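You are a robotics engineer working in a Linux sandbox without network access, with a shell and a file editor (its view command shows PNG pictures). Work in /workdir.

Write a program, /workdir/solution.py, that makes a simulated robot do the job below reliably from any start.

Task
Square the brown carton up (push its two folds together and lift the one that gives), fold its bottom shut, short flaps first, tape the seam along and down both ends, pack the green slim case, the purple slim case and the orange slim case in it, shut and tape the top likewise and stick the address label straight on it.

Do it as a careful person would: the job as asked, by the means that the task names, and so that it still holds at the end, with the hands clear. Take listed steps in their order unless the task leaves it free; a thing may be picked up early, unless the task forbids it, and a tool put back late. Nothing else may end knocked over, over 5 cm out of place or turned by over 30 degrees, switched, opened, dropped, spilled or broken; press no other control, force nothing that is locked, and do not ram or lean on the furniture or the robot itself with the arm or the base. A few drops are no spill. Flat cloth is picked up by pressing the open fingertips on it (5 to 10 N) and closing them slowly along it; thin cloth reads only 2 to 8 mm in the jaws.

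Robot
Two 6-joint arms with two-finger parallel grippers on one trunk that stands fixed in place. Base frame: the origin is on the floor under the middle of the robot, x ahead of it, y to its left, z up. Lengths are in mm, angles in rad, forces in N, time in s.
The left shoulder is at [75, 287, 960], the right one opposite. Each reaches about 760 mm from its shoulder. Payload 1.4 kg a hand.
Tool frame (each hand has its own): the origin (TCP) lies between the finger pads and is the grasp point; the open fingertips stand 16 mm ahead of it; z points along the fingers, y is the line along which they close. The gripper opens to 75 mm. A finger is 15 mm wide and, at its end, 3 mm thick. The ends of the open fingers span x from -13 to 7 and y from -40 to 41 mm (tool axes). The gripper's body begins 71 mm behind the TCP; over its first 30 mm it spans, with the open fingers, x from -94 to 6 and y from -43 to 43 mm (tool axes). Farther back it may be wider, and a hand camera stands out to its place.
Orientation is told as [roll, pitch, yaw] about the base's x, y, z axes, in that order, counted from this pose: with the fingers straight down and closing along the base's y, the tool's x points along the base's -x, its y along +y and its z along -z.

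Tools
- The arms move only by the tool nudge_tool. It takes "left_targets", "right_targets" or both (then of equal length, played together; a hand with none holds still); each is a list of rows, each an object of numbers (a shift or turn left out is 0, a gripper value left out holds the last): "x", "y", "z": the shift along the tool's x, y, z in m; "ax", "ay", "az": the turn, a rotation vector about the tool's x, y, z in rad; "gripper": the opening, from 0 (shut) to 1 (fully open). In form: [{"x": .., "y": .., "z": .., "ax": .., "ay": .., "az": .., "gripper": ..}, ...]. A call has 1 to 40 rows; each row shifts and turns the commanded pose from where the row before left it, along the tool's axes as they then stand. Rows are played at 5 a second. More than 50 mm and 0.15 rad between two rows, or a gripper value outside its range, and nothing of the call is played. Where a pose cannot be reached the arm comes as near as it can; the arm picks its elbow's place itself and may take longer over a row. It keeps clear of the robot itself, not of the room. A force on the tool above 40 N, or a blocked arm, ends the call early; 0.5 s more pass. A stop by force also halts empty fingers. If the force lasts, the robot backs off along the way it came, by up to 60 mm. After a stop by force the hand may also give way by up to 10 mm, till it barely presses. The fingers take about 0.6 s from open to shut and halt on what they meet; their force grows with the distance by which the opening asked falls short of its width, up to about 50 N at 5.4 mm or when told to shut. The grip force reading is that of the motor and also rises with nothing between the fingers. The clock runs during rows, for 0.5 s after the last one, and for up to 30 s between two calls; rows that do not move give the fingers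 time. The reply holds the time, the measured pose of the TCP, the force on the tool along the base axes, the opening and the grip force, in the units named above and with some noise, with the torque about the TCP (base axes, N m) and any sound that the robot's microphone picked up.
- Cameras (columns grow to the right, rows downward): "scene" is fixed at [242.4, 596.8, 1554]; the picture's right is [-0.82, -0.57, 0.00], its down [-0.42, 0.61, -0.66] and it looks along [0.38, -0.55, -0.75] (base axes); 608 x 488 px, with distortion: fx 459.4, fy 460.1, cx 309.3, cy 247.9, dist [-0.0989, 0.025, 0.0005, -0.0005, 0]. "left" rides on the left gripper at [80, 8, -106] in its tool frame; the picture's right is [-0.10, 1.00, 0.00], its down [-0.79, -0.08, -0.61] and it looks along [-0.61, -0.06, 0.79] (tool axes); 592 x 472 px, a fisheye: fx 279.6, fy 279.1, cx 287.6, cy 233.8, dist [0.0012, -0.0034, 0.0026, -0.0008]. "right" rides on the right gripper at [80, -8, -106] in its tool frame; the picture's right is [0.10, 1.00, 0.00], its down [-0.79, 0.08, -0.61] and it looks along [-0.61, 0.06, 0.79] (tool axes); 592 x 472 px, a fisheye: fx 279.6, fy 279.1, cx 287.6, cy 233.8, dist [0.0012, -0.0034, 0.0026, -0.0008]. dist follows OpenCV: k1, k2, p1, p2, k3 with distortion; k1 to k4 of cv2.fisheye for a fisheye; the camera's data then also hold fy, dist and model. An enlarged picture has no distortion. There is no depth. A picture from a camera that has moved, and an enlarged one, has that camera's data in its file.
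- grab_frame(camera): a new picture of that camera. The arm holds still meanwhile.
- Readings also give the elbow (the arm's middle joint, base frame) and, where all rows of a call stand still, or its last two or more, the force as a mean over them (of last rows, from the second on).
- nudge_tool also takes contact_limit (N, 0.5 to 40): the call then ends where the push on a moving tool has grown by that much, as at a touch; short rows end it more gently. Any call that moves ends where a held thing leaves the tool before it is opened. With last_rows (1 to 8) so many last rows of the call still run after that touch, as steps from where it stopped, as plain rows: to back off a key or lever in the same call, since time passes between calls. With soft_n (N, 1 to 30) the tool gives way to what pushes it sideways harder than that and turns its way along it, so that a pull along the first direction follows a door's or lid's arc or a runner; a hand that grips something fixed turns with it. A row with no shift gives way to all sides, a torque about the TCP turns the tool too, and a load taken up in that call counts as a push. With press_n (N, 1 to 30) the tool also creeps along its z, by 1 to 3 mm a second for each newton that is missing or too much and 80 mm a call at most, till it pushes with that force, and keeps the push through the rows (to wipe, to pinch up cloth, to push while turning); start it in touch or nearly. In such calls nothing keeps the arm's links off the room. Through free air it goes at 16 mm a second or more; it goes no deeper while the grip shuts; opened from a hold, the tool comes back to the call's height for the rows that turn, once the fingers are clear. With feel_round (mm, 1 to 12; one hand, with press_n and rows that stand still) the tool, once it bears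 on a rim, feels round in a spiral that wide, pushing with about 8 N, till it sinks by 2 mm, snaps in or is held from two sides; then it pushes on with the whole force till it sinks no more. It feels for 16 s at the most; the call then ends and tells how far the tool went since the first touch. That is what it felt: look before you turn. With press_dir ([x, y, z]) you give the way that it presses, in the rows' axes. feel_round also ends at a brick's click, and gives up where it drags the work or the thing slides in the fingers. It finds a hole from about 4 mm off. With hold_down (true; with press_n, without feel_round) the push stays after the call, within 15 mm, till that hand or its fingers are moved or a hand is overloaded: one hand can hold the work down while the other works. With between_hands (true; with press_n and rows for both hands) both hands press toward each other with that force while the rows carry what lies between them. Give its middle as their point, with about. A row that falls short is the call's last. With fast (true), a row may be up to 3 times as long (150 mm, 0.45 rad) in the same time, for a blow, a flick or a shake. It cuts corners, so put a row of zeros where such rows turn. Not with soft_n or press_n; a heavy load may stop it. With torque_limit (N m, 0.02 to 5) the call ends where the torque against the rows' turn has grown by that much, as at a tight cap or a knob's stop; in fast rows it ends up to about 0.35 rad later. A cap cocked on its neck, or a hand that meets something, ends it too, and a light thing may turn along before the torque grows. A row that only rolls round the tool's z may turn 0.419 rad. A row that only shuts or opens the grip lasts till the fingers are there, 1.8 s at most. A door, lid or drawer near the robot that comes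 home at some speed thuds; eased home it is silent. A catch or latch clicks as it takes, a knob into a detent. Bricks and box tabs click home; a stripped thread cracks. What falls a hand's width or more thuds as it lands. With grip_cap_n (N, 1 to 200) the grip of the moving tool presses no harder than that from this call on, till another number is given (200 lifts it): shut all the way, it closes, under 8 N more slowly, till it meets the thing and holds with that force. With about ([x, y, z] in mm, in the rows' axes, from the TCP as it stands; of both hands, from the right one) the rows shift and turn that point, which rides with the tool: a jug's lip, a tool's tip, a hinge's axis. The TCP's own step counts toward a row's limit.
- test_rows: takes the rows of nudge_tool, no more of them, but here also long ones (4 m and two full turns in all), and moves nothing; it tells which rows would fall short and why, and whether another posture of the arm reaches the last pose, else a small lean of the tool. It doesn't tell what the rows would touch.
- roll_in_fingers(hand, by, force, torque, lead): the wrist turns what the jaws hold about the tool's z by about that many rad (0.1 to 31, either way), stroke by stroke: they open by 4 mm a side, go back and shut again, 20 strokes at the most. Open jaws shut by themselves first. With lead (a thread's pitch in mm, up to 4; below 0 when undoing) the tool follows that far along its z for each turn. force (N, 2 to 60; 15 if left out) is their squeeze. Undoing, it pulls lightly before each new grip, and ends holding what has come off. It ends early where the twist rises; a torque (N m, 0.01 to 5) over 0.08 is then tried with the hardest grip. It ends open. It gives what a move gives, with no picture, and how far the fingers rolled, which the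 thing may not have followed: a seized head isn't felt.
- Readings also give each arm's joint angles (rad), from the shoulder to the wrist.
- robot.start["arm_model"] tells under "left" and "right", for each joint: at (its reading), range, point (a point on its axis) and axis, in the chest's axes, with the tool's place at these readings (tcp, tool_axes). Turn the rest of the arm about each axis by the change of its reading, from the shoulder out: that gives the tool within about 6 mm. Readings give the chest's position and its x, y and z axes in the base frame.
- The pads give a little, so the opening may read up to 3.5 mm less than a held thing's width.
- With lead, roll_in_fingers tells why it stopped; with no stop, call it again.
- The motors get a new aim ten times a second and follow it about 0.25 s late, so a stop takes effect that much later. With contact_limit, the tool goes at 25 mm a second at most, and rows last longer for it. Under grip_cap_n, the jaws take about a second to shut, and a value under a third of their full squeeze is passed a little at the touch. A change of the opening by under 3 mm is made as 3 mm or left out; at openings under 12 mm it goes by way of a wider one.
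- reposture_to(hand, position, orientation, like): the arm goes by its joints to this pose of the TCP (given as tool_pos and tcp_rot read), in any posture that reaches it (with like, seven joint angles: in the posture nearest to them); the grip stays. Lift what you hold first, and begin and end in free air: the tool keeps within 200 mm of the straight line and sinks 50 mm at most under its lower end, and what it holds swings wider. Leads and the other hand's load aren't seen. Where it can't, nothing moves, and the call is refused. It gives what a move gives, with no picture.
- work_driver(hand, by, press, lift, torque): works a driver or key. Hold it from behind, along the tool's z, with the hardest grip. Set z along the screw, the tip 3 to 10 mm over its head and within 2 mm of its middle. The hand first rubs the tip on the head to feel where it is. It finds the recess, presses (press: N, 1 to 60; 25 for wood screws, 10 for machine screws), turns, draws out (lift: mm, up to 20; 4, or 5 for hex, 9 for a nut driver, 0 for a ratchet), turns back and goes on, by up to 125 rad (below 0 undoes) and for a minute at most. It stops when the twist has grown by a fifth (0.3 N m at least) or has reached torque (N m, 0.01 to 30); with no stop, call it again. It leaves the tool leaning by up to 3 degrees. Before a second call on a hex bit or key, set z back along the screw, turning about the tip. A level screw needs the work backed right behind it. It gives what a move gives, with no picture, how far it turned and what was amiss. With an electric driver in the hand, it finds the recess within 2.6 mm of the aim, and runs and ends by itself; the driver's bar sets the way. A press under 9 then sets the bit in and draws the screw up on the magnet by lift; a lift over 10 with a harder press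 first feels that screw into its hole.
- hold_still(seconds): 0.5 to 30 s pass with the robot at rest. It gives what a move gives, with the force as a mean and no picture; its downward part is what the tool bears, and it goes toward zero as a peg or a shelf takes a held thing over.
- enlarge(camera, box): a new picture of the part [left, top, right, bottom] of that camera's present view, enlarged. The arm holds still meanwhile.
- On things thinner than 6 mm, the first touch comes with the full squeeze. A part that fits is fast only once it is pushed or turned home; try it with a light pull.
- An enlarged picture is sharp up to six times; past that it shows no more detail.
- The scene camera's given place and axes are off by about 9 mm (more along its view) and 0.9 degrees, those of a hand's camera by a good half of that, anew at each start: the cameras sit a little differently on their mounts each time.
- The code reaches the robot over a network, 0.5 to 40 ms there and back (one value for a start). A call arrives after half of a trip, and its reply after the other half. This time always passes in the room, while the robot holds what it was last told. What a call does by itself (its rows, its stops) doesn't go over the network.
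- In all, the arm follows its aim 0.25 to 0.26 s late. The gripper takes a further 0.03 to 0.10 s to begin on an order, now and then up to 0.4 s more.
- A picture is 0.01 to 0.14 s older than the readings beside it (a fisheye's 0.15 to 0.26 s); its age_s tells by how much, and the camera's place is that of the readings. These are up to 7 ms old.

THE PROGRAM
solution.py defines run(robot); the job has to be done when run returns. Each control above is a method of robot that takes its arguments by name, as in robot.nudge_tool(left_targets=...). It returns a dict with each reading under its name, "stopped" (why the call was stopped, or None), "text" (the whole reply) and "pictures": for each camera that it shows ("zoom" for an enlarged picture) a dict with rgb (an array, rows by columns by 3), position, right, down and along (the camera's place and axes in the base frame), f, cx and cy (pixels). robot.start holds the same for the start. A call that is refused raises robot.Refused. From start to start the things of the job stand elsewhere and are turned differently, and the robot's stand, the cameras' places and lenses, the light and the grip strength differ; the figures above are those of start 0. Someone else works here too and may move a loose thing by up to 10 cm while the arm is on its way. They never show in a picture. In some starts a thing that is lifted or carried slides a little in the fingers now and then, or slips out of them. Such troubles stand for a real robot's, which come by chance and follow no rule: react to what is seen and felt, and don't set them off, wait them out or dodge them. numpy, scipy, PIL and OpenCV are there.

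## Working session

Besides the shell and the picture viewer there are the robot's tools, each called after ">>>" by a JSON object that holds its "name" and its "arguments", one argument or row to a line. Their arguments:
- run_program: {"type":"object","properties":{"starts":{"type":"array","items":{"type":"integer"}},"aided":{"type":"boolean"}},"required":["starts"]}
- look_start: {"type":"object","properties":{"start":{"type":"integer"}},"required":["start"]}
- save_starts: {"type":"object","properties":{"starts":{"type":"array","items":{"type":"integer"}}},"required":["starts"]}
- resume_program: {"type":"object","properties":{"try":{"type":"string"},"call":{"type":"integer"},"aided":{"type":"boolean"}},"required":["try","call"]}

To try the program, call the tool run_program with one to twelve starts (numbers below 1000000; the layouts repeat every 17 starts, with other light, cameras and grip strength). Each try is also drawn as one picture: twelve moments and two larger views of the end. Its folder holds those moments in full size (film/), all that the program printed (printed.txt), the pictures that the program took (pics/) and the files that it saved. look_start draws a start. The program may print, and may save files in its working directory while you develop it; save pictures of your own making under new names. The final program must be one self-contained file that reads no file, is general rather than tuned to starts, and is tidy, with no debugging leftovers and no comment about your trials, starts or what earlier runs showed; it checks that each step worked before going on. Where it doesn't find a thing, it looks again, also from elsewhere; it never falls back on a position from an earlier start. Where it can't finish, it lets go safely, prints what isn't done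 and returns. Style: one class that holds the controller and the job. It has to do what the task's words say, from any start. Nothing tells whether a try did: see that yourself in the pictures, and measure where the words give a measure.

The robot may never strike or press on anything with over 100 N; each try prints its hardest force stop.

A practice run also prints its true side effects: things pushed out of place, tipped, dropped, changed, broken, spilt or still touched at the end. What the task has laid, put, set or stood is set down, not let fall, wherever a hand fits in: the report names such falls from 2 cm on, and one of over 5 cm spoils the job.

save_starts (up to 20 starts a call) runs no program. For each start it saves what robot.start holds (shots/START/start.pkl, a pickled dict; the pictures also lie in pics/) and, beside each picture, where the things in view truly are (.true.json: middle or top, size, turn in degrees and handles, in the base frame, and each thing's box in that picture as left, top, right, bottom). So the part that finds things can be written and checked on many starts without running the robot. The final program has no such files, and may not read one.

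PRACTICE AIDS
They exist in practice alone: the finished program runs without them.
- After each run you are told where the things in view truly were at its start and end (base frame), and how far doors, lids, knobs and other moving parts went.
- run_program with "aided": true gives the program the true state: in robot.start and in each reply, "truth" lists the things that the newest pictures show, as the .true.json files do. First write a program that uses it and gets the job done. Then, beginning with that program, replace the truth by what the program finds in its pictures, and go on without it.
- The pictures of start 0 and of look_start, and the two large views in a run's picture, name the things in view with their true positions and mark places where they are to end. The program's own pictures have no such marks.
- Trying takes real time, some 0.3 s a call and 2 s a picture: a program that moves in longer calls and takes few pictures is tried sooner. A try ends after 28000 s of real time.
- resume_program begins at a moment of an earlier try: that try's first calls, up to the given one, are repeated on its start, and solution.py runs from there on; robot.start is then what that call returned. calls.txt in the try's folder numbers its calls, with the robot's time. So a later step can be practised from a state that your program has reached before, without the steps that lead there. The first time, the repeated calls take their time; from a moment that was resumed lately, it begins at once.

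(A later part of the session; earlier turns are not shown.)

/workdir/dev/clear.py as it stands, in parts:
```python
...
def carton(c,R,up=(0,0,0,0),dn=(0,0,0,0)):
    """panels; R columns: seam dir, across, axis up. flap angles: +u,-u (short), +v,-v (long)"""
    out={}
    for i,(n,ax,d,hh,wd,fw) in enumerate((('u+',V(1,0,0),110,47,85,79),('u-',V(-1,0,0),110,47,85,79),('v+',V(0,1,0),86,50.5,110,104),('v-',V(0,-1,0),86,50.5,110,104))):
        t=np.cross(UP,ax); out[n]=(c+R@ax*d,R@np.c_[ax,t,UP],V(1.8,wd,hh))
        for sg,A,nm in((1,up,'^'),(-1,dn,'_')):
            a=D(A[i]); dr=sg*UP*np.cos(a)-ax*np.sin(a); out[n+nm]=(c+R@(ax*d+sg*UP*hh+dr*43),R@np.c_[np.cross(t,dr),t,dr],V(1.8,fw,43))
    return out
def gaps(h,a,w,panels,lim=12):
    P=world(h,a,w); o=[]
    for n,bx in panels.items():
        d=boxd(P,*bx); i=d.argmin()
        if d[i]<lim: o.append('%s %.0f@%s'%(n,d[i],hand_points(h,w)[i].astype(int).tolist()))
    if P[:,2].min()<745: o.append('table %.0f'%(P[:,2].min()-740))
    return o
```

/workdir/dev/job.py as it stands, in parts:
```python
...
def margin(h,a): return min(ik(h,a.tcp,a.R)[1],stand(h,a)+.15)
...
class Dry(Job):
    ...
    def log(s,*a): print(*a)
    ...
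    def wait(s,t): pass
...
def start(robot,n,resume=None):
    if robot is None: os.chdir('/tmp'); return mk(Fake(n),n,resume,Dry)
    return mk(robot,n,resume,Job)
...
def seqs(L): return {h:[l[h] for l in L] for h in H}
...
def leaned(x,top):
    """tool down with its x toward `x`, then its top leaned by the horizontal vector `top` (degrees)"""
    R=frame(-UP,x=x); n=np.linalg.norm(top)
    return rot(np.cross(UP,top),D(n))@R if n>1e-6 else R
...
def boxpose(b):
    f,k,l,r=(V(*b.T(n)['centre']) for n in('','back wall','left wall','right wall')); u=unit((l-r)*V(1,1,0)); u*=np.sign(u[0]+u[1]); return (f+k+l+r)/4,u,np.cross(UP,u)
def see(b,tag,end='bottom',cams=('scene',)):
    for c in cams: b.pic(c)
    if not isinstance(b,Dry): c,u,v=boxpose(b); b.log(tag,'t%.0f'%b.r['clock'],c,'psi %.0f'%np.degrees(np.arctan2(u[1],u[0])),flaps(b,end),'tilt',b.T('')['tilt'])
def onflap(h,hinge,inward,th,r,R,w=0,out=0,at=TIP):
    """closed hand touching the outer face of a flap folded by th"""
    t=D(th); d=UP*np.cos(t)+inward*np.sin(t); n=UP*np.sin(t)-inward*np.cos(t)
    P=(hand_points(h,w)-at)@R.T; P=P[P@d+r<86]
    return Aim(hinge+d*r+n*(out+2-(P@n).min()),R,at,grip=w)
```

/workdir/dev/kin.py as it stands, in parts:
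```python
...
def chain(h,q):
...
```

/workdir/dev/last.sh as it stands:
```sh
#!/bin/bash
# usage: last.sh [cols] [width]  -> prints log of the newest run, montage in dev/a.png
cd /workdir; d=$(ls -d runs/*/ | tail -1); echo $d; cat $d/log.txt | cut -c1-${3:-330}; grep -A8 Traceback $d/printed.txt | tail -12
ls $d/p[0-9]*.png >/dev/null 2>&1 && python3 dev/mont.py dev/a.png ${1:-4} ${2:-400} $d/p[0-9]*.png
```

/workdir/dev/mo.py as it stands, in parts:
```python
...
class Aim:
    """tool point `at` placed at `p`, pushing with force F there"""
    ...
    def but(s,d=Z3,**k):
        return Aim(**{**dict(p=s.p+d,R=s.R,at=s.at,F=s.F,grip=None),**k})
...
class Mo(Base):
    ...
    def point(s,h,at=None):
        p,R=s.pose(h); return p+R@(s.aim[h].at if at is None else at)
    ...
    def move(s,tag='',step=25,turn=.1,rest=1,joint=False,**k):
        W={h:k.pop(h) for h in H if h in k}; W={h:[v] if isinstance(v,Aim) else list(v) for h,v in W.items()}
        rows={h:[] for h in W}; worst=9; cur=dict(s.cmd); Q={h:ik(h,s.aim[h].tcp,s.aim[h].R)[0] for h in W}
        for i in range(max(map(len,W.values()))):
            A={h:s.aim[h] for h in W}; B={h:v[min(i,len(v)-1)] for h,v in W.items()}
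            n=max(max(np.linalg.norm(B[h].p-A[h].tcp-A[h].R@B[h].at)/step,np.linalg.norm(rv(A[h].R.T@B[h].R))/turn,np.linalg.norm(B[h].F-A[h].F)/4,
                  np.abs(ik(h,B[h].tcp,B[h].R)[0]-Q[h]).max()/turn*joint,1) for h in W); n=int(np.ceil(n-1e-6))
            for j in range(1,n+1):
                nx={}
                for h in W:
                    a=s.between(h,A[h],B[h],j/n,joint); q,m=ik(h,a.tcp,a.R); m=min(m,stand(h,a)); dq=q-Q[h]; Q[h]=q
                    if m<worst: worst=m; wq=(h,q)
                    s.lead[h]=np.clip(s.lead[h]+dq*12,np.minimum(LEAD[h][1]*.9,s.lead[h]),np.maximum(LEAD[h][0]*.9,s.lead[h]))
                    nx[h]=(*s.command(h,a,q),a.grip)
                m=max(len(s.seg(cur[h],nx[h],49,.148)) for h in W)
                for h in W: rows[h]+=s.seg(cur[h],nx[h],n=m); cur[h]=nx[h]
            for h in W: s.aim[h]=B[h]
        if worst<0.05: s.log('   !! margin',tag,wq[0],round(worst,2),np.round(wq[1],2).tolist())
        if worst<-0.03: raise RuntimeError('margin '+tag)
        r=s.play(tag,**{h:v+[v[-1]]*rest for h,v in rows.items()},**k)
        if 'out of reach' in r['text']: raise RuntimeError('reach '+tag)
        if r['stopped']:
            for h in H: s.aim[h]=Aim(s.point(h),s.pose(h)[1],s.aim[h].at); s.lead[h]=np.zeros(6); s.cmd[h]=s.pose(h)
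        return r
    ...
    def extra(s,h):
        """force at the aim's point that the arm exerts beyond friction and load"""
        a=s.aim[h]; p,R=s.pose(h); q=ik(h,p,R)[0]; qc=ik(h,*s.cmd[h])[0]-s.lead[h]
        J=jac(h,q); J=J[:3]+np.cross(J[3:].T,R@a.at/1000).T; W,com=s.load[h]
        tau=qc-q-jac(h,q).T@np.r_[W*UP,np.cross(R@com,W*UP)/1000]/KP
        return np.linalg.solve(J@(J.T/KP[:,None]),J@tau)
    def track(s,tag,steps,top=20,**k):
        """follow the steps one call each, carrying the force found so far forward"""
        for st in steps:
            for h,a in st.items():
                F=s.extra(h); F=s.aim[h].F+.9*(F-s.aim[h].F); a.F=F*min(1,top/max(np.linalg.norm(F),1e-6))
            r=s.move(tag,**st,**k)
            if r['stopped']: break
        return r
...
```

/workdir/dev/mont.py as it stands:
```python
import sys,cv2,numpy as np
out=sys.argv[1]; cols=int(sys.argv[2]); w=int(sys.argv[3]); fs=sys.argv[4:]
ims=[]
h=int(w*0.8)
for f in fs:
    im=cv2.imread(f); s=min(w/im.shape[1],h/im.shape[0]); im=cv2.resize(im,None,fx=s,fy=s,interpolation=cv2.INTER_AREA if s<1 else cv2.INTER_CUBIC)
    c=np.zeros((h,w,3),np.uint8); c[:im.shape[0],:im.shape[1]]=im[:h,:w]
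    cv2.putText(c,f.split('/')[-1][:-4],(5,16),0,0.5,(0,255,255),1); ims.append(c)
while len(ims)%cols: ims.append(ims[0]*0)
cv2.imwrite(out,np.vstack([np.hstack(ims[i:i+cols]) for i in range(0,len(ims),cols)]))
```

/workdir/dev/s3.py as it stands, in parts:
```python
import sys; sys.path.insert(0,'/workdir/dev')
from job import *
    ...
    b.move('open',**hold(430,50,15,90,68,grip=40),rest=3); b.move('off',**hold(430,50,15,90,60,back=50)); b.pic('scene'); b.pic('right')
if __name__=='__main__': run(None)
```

```bash
cd /workdir; python3 - <<'E'
import pickle,sys
sys.path.insert(0,'dev')
from job import *
for f in ('050','051'):
  e=pickle.load(open(f'/workdir/runs/{f}_start4/hist.pkl','rb'))[-1]
  print([l for l in e['r']['text'].split('\n') if 'reach' in l])
  for h in H: q=ik(h,*e['cmd'][h])[0]; print(h,np.array(chain(h,q)[0][2:5]).round().tolist(),e['cmd'][h][0])
E
sed -i "s/raise RuntimeError('reach '+tag)/raise RuntimeError('reach '+tag+str([l for l in r['text'].split(chr(10)) if 'reach' in l]))/" dev/mo.py; sed -i 's/grep -A8 Traceback $d\/printed.txt | tail -12/grep -A30 Traceback $d\/printed.txt | tail -1/' dev/last.sh
```

```text
['left hand out of reach, approached as far as the arm can: row 1 (row 1: the arm would meet the other arm; short by 17.0 mm and 0.052 rad)']
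left [[160.0, 223.0, 1202.0], [358.0, 69.0, 1224.0], [378.0, 53.0, 1155.0]] [400.7  46.7 984.3]
right [[96.0, -251.0, 1221.0], [245.0, -49.0, 1203.0], [269.0, -16.0, 1141.0]] [344.5  12.  989.3]
['right hand out of reach, approached as far as the arm can: row 1 (row 1: the arm would meet the other arm; short by 8.0 mm and 0.035 rad)']
left [[162.0, 223.0, 1201.0], [362.0, 73.0, 1234.0], [384.0, 56.0, 1166.0]] [418.6  49.4 997.1]
right [[109.0, -236.0, 1217.0], [263.0, -37.0, 1208.0], [285.0, -9.0, 1142.0]] [343.6  17.2 982.8]
```

```bash
cd /workdir
cat >> dev/job.py <<'E'
def flapdirs(inward,th): t=D(th); return UP*np.cos(t)+inward*np.sin(t),UP*np.sin(t)-inward*np.cos(t)
def flapR(inward,x,tilt,lean):
    """tool x toward x (along the hinge), top leaned toward x by lean, then toward inward by tilt"""
    return rot(np.cross(UP,inward),D(tilt))@leaned(x,x*lean)
def clamp(hinge,inward,x,th,tilt,lean,w,r=70,N=0,Fr=0,out=0,grip=None):
    """the outer finger's tip on the flap's outer face"""
    d,n=flapdirs(inward,th); R=flapR(inward,x,tilt,lean); side=np.sign(-R[:,1]@inward)
    return Aim(hinge+d*r+n*(1.8+out),R,V(0,side*w/2,15),-n*N-d*Fr,w if grip is None else grip)
E
cat > solution.py <<'E'
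import sys; sys.path.insert(0,'/workdir/dev')
from job import *
def run(robot):
    b=start(robot,4,('047_start4',75)); b.quiet=True
    c,u,v=boxpose(b); B=np.c_[u,v,UP]
    def rep(tag,hs=H):
        see(b,tag); b.log('     ',*[f'{h[0]} e{(b.point(h)-b.aim[h].p)@B} F{b.extra(h)@B} w{b.r[h+"_grip_width"]}' for h in hs])
    def long(th,w,r=66,grip=None,N=0): return {h:clamp(c+SG[h]*v*86+UP*50.5,-SG[h]*v,-u,th,th*.8,20,w,r,out=(w-3.5)/2,grip=grip,N=N) for h in H}
    b.move('over',**long(0,40,110)); b.move('down',**long(0,40)); b.move('grip',**long(0,3.5,grip=0),rest=5,grip_cap_n=10)
    b.move('splay',**long(-20,3.5,grip=0,N=-5)); rep('20')
    b.track('splay',[long(t,3.5,grip=0) for t in(-35,-50,-60,-60)]); rep('60'); b.wait(5)
    b.move('back',**long(-30,3.5,grip=0)); b.move('open',**long(-30,40),rest=3); b.move('up',**long(-30,40,130)); rep('splayed')
    b.move('park',**{h:Aim(V(330,SG[h]*260,1060),leaned(V(-1,0,0),V(-15,SG[h]*10,0)),TIP) for h in H})
    for h in ('right','left'):
        s=SG[h]; c,u,v=boxpose(b); hg=c+s*u*108+UP*47
        def sh(th,w,**k): return clamp(hg,-s*u,s*v,th,np.interp(th,[0,40,90],[8,25,0] if s>0 else [-12,5,-10]),np.interp(th,[0,90],[20,8]),w,**k)
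        b.move('over',**{h:sh(0,40,r=115,out=18)}); b.move('down',**{h:sh(0,40,out=18)}); b.move('grip',**{h:sh(0,3.5,grip=0)},rest=5,grip_cap_n=10); rep('grip',[h])
        b.move('fold',**{h:sh(10,4,grip=0,N=2,Fr=4)}); rep('10',[h])
        b.move('fold',**{h:sh(25,6,grip=0,N=5,Fr=5)}); rep('25',[h])
        b.move('fold',**{h:sh(45,9,grip=0,N=7,Fr=4)}); rep('45',[h])
        b.move('open',**{h:sh(50,30,N=7,Fr=3)}); rep('50',[h])
        b.track('fold',[{h:sh(t,30)} for t in (65,80,90,90)]); rep('90',[h])
        if h=='right':
          for hold in (0,10,20,60,120):
            while hold>0: b.wait(min(hold,30)); hold-=30
            a=b.aim[h]; b.move('back',**{h:[sh(t,30,out=6) for t in (70,45)]}); rep('free',[h])
            b.move('again',**{h:[sh(70,30,N=4),a]}); b.track('fold',[{h:sh(90,30)}])
        b.track('fold',[{h:sh(t,30)} for t in (100,110,120,120)]); rep('120',[h]); b.wait(20); rep('waited',[h])
        b.move('back',**{h:[sh(t,30,out=6) for t in (100,80,60)]+[Aim(V(330,s*100,1060),leaned(V(-1,0,0),V(-15,s*10,0)),TIP),Aim(V(330,s*260,1060),leaned(V(-1,0,0),V(-15,s*10,0)),TIP)]}); rep('free',[h])
if __name__=='__main__': run(None)
E
python3 solution.py | grep -E "!!|Error"
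```

```text
   !! margin fold right 0.05 [0.86, 0.63, 0.94, 1.49, 1.33, -0.99]
   !! margin back right 0.01 [0.85, 0.67, 0.86, 1.53, 1.33, -1.0]
   !! margin back right 0.01 [0.85, 0.67, 0.86, 1.53, 1.33, -1.0]
   !! margin back right 0.01 [0.85, 0.67, 0.86, 1.53, 1.33, -1.0]
   !! margin back right 0.01 [0.85, 0.67, 0.86, 1.53, 1.33, -1.0]
   !! margin back right 0.01 [0.85, 0.67, 0.86, 1.53, 1.33, -1.0]
   !! margin over left -0.13 [0.51, 0.89, 0.24, 1.66, 1.43, -0.77]Traceback (most recent call last):
  File "/workdir/solution.py", line 30, in <module>
    if __name__=='__main__': run(None)
                             ~~~^^^^^^
  File "/workdir/solution.py", line 17, in run
    b.move('over',**{h:sh(0,40,r=115,out=18)}); b.move('down',**{h:sh(0,40,out=18)}); b.move('grip',**{h:sh(0,3.5,grip=0)},rest=5,grip_cap_n=10); rep('grip',[h])
    ~~~~~~^^^^^^^^^^^^^^^^^^^^^^^^^^^^^^^^^^^^
  File "/workdir/dev/mo.py", line 63, in move
    if worst<-0.03: raise RuntimeError('margin '+tag)
                    ^^^^^^^^^^^^^^^^^^^^^^^^^^^^^^^^^
RuntimeError: margin over
```

>>> {"name": "resume_program", "arguments": {
  "try": "047_start4",
  "call": 75,
  "aided": true
}}

```text
start 4: the program crashed; ended at 428 s after 70 calls; force stops 0; side effects: none; picture: runs/052_start4/film.png
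truly, at the start (base frame, mm): brown carton middle [435.0, 235.0, 742.0], turned -90.0 degrees; green slim case middle [317.0, -175.0, 759.0], turned -90.0 degrees; brown carton inside top [390.0, 235.0, 828.0], turned -90.0 degrees; purple slim case middle [401.0, -175.0, 759.0], turned -90.0 degrees; orange slim case middle [485.0, -175.0, 759.0], turned -90.0 degrees; address label middle [605.0, -180.0, 815.0], turned -90.0 degrees; brown carton right bottom flap middle [345.0, 40.0, 745.0], turned to -0.0 degrees (shut 90.0, open 0.0); brown carton back bottom flap middle [341.0, 65.0, 752.0], turned to 0.0 degrees (shut 90.0, open 0.0); brown carton back wall middle [435.0, 65.0, 752.0], turned to 178.0 degrees (shut 90.0, open 0.0); brown carton front bottom flap middle [341.0, 235.0, 742.0], turned to 0.0 degrees (shut 90.0, open 0.0); brown carton left bottom flap middle [345.0, 260.0, 749.0], turned to 0.0 degrees (shut 90.0, open 0.0); brown carton back top flap middle [529.0, 65.0, 752.0], turned to 0.0 degrees (shut 90.0, open 0.0); brown carton left wall middle [435.0, 260.0, 749.0], turned to 2.0 degrees (shut 90.0, open 0.0); label feeder middle [631.0, -180.0, 777.0], turned -90.0 degrees; brown carton front top flap middle [529.0, 235.0, 742.0], turned to 0.0 degrees (shut 90.0, open 0.0); brown carton left top flap middle [525.0, 260.0, 749.0], turned to 0.0 degrees (shut 90.0, open 0.0)
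truly, at the end (base frame, mm): brown carton middle [415.0, 195.0, 876.0], turned -161.0 degrees; green slim case middle [317.0, -175.0, 759.0], turned -90.0 degrees; brown carton inside top [443.0, 113.0, 921.0], turned -161.0 degrees; purple slim case middle [401.0, -175.0, 759.0], turned -90.0 degrees; orange slim case middle [485.0, -175.0, 759.0], turned -90.0 degrees; address label middle [605.0, -180.0, 815.0], turned -90.0 degrees; brown carton front bottom flap middle [409.0, 212.0, 966.0], turned to -25.1 degrees (shut 90.0, open 0.0); brown carton right bottom flap middle [333.0, 75.0, 966.0], turned to -0.7 degrees (shut 90.0, open 0.0); brown carton left bottom flap middle [546.0, 148.0, 966.0], turned to 0.0 degrees (shut 90.0, open 0.0); brown carton right wall middle [334.0, 75.0, 876.0], turned to 87.4 degrees (shut 90.0, open 0.0); brown carton front top flap middle [416.0, 194.0, 783.0], turned to 1.3 degrees (shut 90.0, open 0.0); brown carton back bottom flap middle [471.0, 11.0, 966.0], turned to -25.7 degrees (shut 90.0, open 0.0); brown carton left wall middle [546.0, 148.0, 876.0], turned to 87.4 degrees (shut 90.0, open 0.0); brown carton back wall middle [464.0, 28.0, 876.0], turned to 92.6 degrees (shut 90.0, open 0.0); brown carton right top flap middle [335.0, 76.0, 787.0], turned to 1.1 degrees (shut 90.0, open 0.0); brown carton left top flap middle [546.0, 148.0, 787.0], turned to 0.0 degrees (shut 90.0, open 0.0)
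truly, parts that move: brown carton right bottom flap turns from 90 (shut) to 0 (open) degrees: -0 at the start, -7.1 to 10.7 on the way, -0.7 at the end; brown carton back bottom flap turns from 90 (shut) to 0 (open) degrees: 0 at the start, -51.1 to 0 on the way, -25.7 at the end; brown carton back wall turns from 90 (shut) to 0 (open) degrees: 178 at the start, 86.9 to 178 on the way, 92.6 at the end; brown carton front bottom flap turns from 90 (shut) to 0 (open) degrees: 0 at the start, -51.2 to 0.7 on the way, -25.1 at the end; brown carton left bottom flap turns from 90 (shut) to 0 (open) degrees: 0 at the start, 0 to 0 on the way, 0 at the end; brown carton back top flap turns from 90 (shut) to 0 (open) degrees: 0 at the start, -7.9 to 1.4 on the way, -7.9 at the end; brown carton left wall turns from 90 (shut) to 0 (open) degrees: 2 at the start, 2 to 93.1 on the way, 87.4 at the end; brown carton front top flap turns from 90 (shut) to 0 (open) degrees: 0 at the start, -1.1 to 7.5 on the way, 1.3 at the end
Traceback (most recent call last):
  File "solution.py", line 17, in run
    b.move('over',**{h:sh(0,40,r=115,out=18)}); b.move('down',**{h:sh(0,40,out=18)}); b.move('grip',**{h:sh(0,3.5,grip=0)},rest=5,grip_cap_n=10); rep('grip',[h])
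    ~~~~~~^^^^^^^^^^^^^^^^^^^^^^^^^^^^^^^^^^^^
  File "/workdir/dev/mo.py", line 63, in move
    if worst<-0.03: raise RuntimeError('margin '+tag)
                    ^^^^^^^^^^^^^^^^^^^^^^^^^^^^^^^^^
RuntimeError: margin over
```

```bash
cd /workdir; dev/last.sh 5 320 | grep -v " T " | tail -n +2 | paste - - | cut -c1-200
```

```text
20 t125 [379.5  37.2 876.8] psi 18 l 0 r 0 f -16 b -16 sq 90 tilt 90	      l e[ 1.7 -2.4  0.8] F[-0.3  5.2 -1.5] w3.0 r e[-0.8  1.9 -2.7] F[-0.2 -5.3 -0.7] w3.3
60 t130 [379.5  35.  876. ] psi 18 l 0 r 0 f -51 b -51 sq 89 tilt 90	      l e[ 2.2 -4.3  9.9] F[ 1.4  4.8 -9. ] w3.3 r e[-2.9  4.3  4.1] F[ 1.3 -8.9 -2.1] w3.3
splayed t140 [381.  35. 876.] psi 19 l 0 r 0 f -25 b -26 sq 88 tilt 90	      l e[ 1.4 -2.3  4.1] F[ 0.2 -0.  -1.5] w40.0 r e[ 0.1 -1.8  0.4] F[ 0.1  0.4 -0.3] w40.3
grip t150 [382.  35. 876.] psi 19 l 0 r 0 f -25 b -26 sq 88 tilt 90	      r e[ 1.3 -1.2  1.4] F[-0.1  0.3 -0.5] w15.2
10 t152 [395.8  58.5 876. ] psi 25 l 0 r -7 f -25 b -26 sq 86 tilt 90	      r e[-1.   1.4  0.5] F[ 1.5 -0.1 -4.5] w3.3
25 t154 [404.2  63.  876. ] psi 25 l 0 r 1 f -25 b -26 sq 86 tilt 90	      r e[0.4 3.4 5.8] F[ 2.7 -0.1 -8.7] w3.7
   !! margin fold right 0.04 [0.85, 0.62, 0.95, 1.5, 1.33, -1.03]	45 t155 [404.2  63.  876. ] psi 25 l 0 r 11 f -25 b -26 sq 86 tilt 90
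      r e[-9.4  3.5 17.2] F[  3.6   0.1 -14.4] w4.8	   !! margin open right 0.04 [0.84, 0.67, 0.9, 1.49, 1.35, -1.04]
50 t156 [441.   75.5 876. ] psi 26 l 0 r 2 f -25 b -26 sq 86 tilt 90	      r e[ 14.2  -2.1 -17.7] F[ 0.1  0.3 -0.6] w29.6
90 t160 [443.   76.5 876. ] psi 26 l 0 r -1 f -25 b -26 sq 86 tilt 90	      r e[-2.  -1.8  8. ] F[ 1.7  1.2 -4.6] w30.0
   !! margin back right -0.0 [0.84, 0.66, 0.87, 1.54, 1.33, -1.04]	free t162 [446.   81.2 876. ] psi 24 l 0 r -1 f -25 b -26 sq 86 tilt 90
      r e[2.1 1.7 2.1] F[ 0.3  0.2 -0.9] w29.6	   !! margin back right -0.0 [0.84, 0.66, 0.87, 1.54, 1.33, -1.04]
free t177 [445.5  87.2 876. ] psi 23 l 0 r -1 f -25 b -26 sq 86 tilt 90	      r e[3.6 0.6 2.6] F[ 0.   0.4 -1.1] w29.6
   !! margin back right -0.0 [0.84, 0.66, 0.87, 1.54, 1.33, -1.04]	free t201 [445.   92.5 876. ] psi 22 l 0 r -1 f -25 b -26 sq 87 tilt 90
      r e[2.8 0.5 2.2] F[ 0.2  0.4 -1. ] w29.6	   !! margin back right -0.0 [0.84, 0.66, 0.87, 1.54, 1.33, -1.04]
free t267 [443.8 101.  876. ] psi 21 l 0 r -0 f -25 b -26 sq 88 tilt 90	      r e[4.7 1.3 2.9] F[-0.1  0.3 -1.2] w29.6
   !! margin back right -0.0 [0.84, 0.66, 0.87, 1.54, 1.33, -1.04]	free t394 [441.8 109.  876. ] psi 19 l 0 r -0 f -25 b -26 sq 88 tilt 90
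      r e[4.3 2.4 2. ] F[-0.   0.1 -0.9] w29.6	120 t400 [439. 117. 876.] psi 19 l 0 r -5 f -25 b -26 sq 88 tilt 90
      r e[12.   3.5 34.5] F[  9.4   4.8 -29.6] w31.1	waited t421 [438.8 118.8 876. ] psi 19 l 0 r -5 f -25 b -26 sq 88 tilt 90
      r e[12.6  4.9 34.5] F[  9.4   4.7 -29.4] w31.1	free t428 [439.8 111.5 876. ] psi 19 l 0 r -1 f -25 b -26 sq 87 tilt 90
      r e[-2.1 -0.   0.6] F[ 0.4  0.1 -0.6] w29.6	   !! margin over left -0.25 [0.31, 0.92, 0.24, 1.66, 1.37, -0.93]
RuntimeError: margin over	
```

```bash
cd /workdir; cp solution.py dev/s4a.py
python3 - <<'E'
import pickle
print([(e['n'],e['tag']) for e in pickle.load(open('/workdir/runs/052_start4/hist.pkl','rb')) if 84<e['n']<95])
E
cat > solution.py <<'E'
import sys; sys.path.insert(0,'/workdir/dev')
from job import *
def run(robot):
    b=start(robot,4,('052_start4',91)); b.quiet=True
    c,u,v=boxpose(b); B=np.c_[u,v,UP]
    def rep(tag,hs=H):
        see(b,tag); b.log('     ',*[f'{h[0]} e{(b.point(h)-b.aim[h].p)@B} F{b.extra(h)@B}' for h in hs])
    def short(th,out=0,N=0,r=66):
        R=dict(left=leaned(v,-u*np.interp(th,[0,90],[18,5])+v*np.interp(th,[0,130],[25,12])),right=leaned(-u,-u*np.interp(th,[0,90,130],[55,50,33])))
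        o={h:onflap(h,c+SG[h]*u*108+UP*47,-SG[h]*u,th,r,R[h],out=out) for h in H}
        for h in H:
            o[h].F=-N*flapdirs(-SG[h]*u,th)[1]
            if not robot and out==0: print(th,h,'m%.2f'%margin(h,o[h]),gaps(h,o[h],0,carton(c,B,(th,th,-25,-25))),np.linalg.norm(np.subtract(*[chain(k,ik(k,o[k].tcp,o[k].R)[0])[0][3:5] for k in H]),axis=1))
        return o
    S=short(0,16); b.move('over',left=S['left'].but(UP*45,grip=0,R=leaned(v,-u*28+v*28)),right=S['right'].but(UP*45,grip=0)); b.move('down',**S); b.move('touch',**short(5,0,2.5)); rep('start')
    b.move('fold',**short(20,0,5),step=10); rep('20')
    for th in (35,50,70,90): b.track('fold',[short(th)]); rep('held %d'%th)
    b.track('fold',[short(90)]); rep('90')
    for hold in (0,15,45,90):
        while hold>0: b.wait(min(hold,30)); hold-=30
        a=dict(b.aim); b.move('back',**seqs([short(t,6) for t in (70,45)])); rep('free')
        b.move('again',**seqs([short(70,0,4),a])); b.track('fold',[short(90)])
    b.track('fold',[short(t) for t in (105,120,120)]); rep('120'); b.wait(20); rep('waited')
    b.move('back',**seqs([short(t,6) for t in (100,80,60)])); rep('free')
if __name__=='__main__': run(None)
E
python3 solution.py | grep -E "!!|Error|^[0-9]" | awk '!s[$0]++'
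```

```text
[(85, 'pic'), (86, 'wait'), (87, 'back'), (88, 'open'), (89, 'up'), (90, 'pic'), (91, 'park'), (92, 'over'), (93, 'down'), (94, 'grip')]
5 left m0.60 ['u+^ -1@[7, -7, -12]'] [320.4 296.6]
5 right m0.86 ['u-^ -2@[-5, 0, 16]'] [320.4 296.6]
20 left m0.56 ['u+^ -2@[7, -5, -4]'] [288.7 259.5]
20 right m0.91 ['u-^ -2@[-5, 2, 16]'] [288.7 259.5]
35 left m0.53 ['u+^ -1@[7, -2, 16]'] [264.4 231.2]
35 right m0.94 ['u-^ -1@[-5, 0, 16]'] [264.4 231.2]
50 left m0.51 ['u+^ -1@[7, -2, 16]'] [246.2 210.6]
50 right m0.97 ['u-^ -1@[7, 2, 16]'] [246.2 210.6]
70 left m0.51 ['u+^ -0@[7, -2, 16]'] [228.5 191.4]
70 right m1.00 ['u-^ -0@[7, 0, 16]'] [228.5 191.4]
90 left m0.51 ['u+^ 0@[7, -2, 16]'] [221.5 184.3]
90 right m0.96 ['u-^ 0@[7, 0, 16]'] [221.5 184.3]
105 left m0.54 ['u+^ 1@[7, 2, 16]', 'v+^ 6@[85, -4, -110]'] [195.1 163.5]
105 right m1.03 ['u-^ 7@[7, 0, 16]'] [195.1 163.5]
120 left m0.55 ['u+^ 1@[7, 2, 16]', 'v+^ 2@[85, -4, -110]'] [165.8 140.3]
120 right m0.98 [] [165.8 140.3]
```

```bash
cd /workdir; ls dev; cat solution.py
```

```text
__pycache__
a.png
base.py
clear.py
fitk.py
job.py
kin.py
kin0.py
last.sh
lay.py
m0.png
m1.png
m2.png
mo.py
mont.py
rect.py
s1.py
s2.py
s3.py
s4a.py
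tab.py
import sys; sys.path.insert(0,'/workdir/dev')
from job import *
def run(robot):
    b=start(robot,4,('052_start4',91)); b.quiet=True
    c,u,v=boxpose(b); B=np.c_[u,v,UP]
    def rep(tag,hs=H):
        see(b,tag); b.log('     ',*[f'{h[0]} e{(b.point(h)-b.aim[h].p)@B} F{b.extra(h)@B}' for h in hs])
    def short(th,out=0,N=0,r=66):
        R=dict(left=leaned(v,-u*np.interp(th,[0,90],[18,5])+v*np.interp(th,[0,130],[25,12])),right=leaned(-u,-u*np.interp(th,[0,90,130],[55,50,33])))
        o={h:onflap(h,c+SG[h]*u*108+UP*47,-SG[h]*u,th,r,R[h],out=out) for h in H}
        for h in H:
            o[h].F=-N*flapdirs(-SG[h]*u,th)[1]
            if not robot and out==0: print(th,h,'m%.2f'%margin(h,o[h]),gaps(h,o[h],0,carton(c,B,(th,th,-25,-25))),np.linalg.norm(np.subtract(*[chain(k,ik(k,o[k].tcp,o[k].R)[0])[0][3:5] for k in H]),axis=1))
        return o
    S=short(0,16); b.move('over',left=S['left'].but(UP*45,grip=0,R=leaned(v,-u*28+v*28)),right=S['right'].but(UP*45,grip=0)); b.move('down',**S); b.move('touch',**short(5,0,2.5)); rep('start')
    b.move('fold',**short(20,0,5),step=10); rep('20')
    for th in (35,50,70,90): b.track('fold',[short(th)]); rep('held %d'%th)
    b.track('fold',[short(90)]); rep('90')
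    for hold in (0,15,45,90):
        while hold>0: b.wait(min(hold,30)); hold-=30
        a=dict(b.aim); b.move('back',**seqs([short(t,6) for t in (70,45)])); rep('free')
        b.move('again',**seqs([short(70,0,4),a])); b.track('fold',[short(90)])
    b.track('fold',[short(t) for t in (105,120,120)]); rep('120'); b.wait(20); rep('waited')
    b.move('back',**seqs([short(t,6) for t in (100,80,60)])); rep('free')
if __name__=='__main__': run(None)
```

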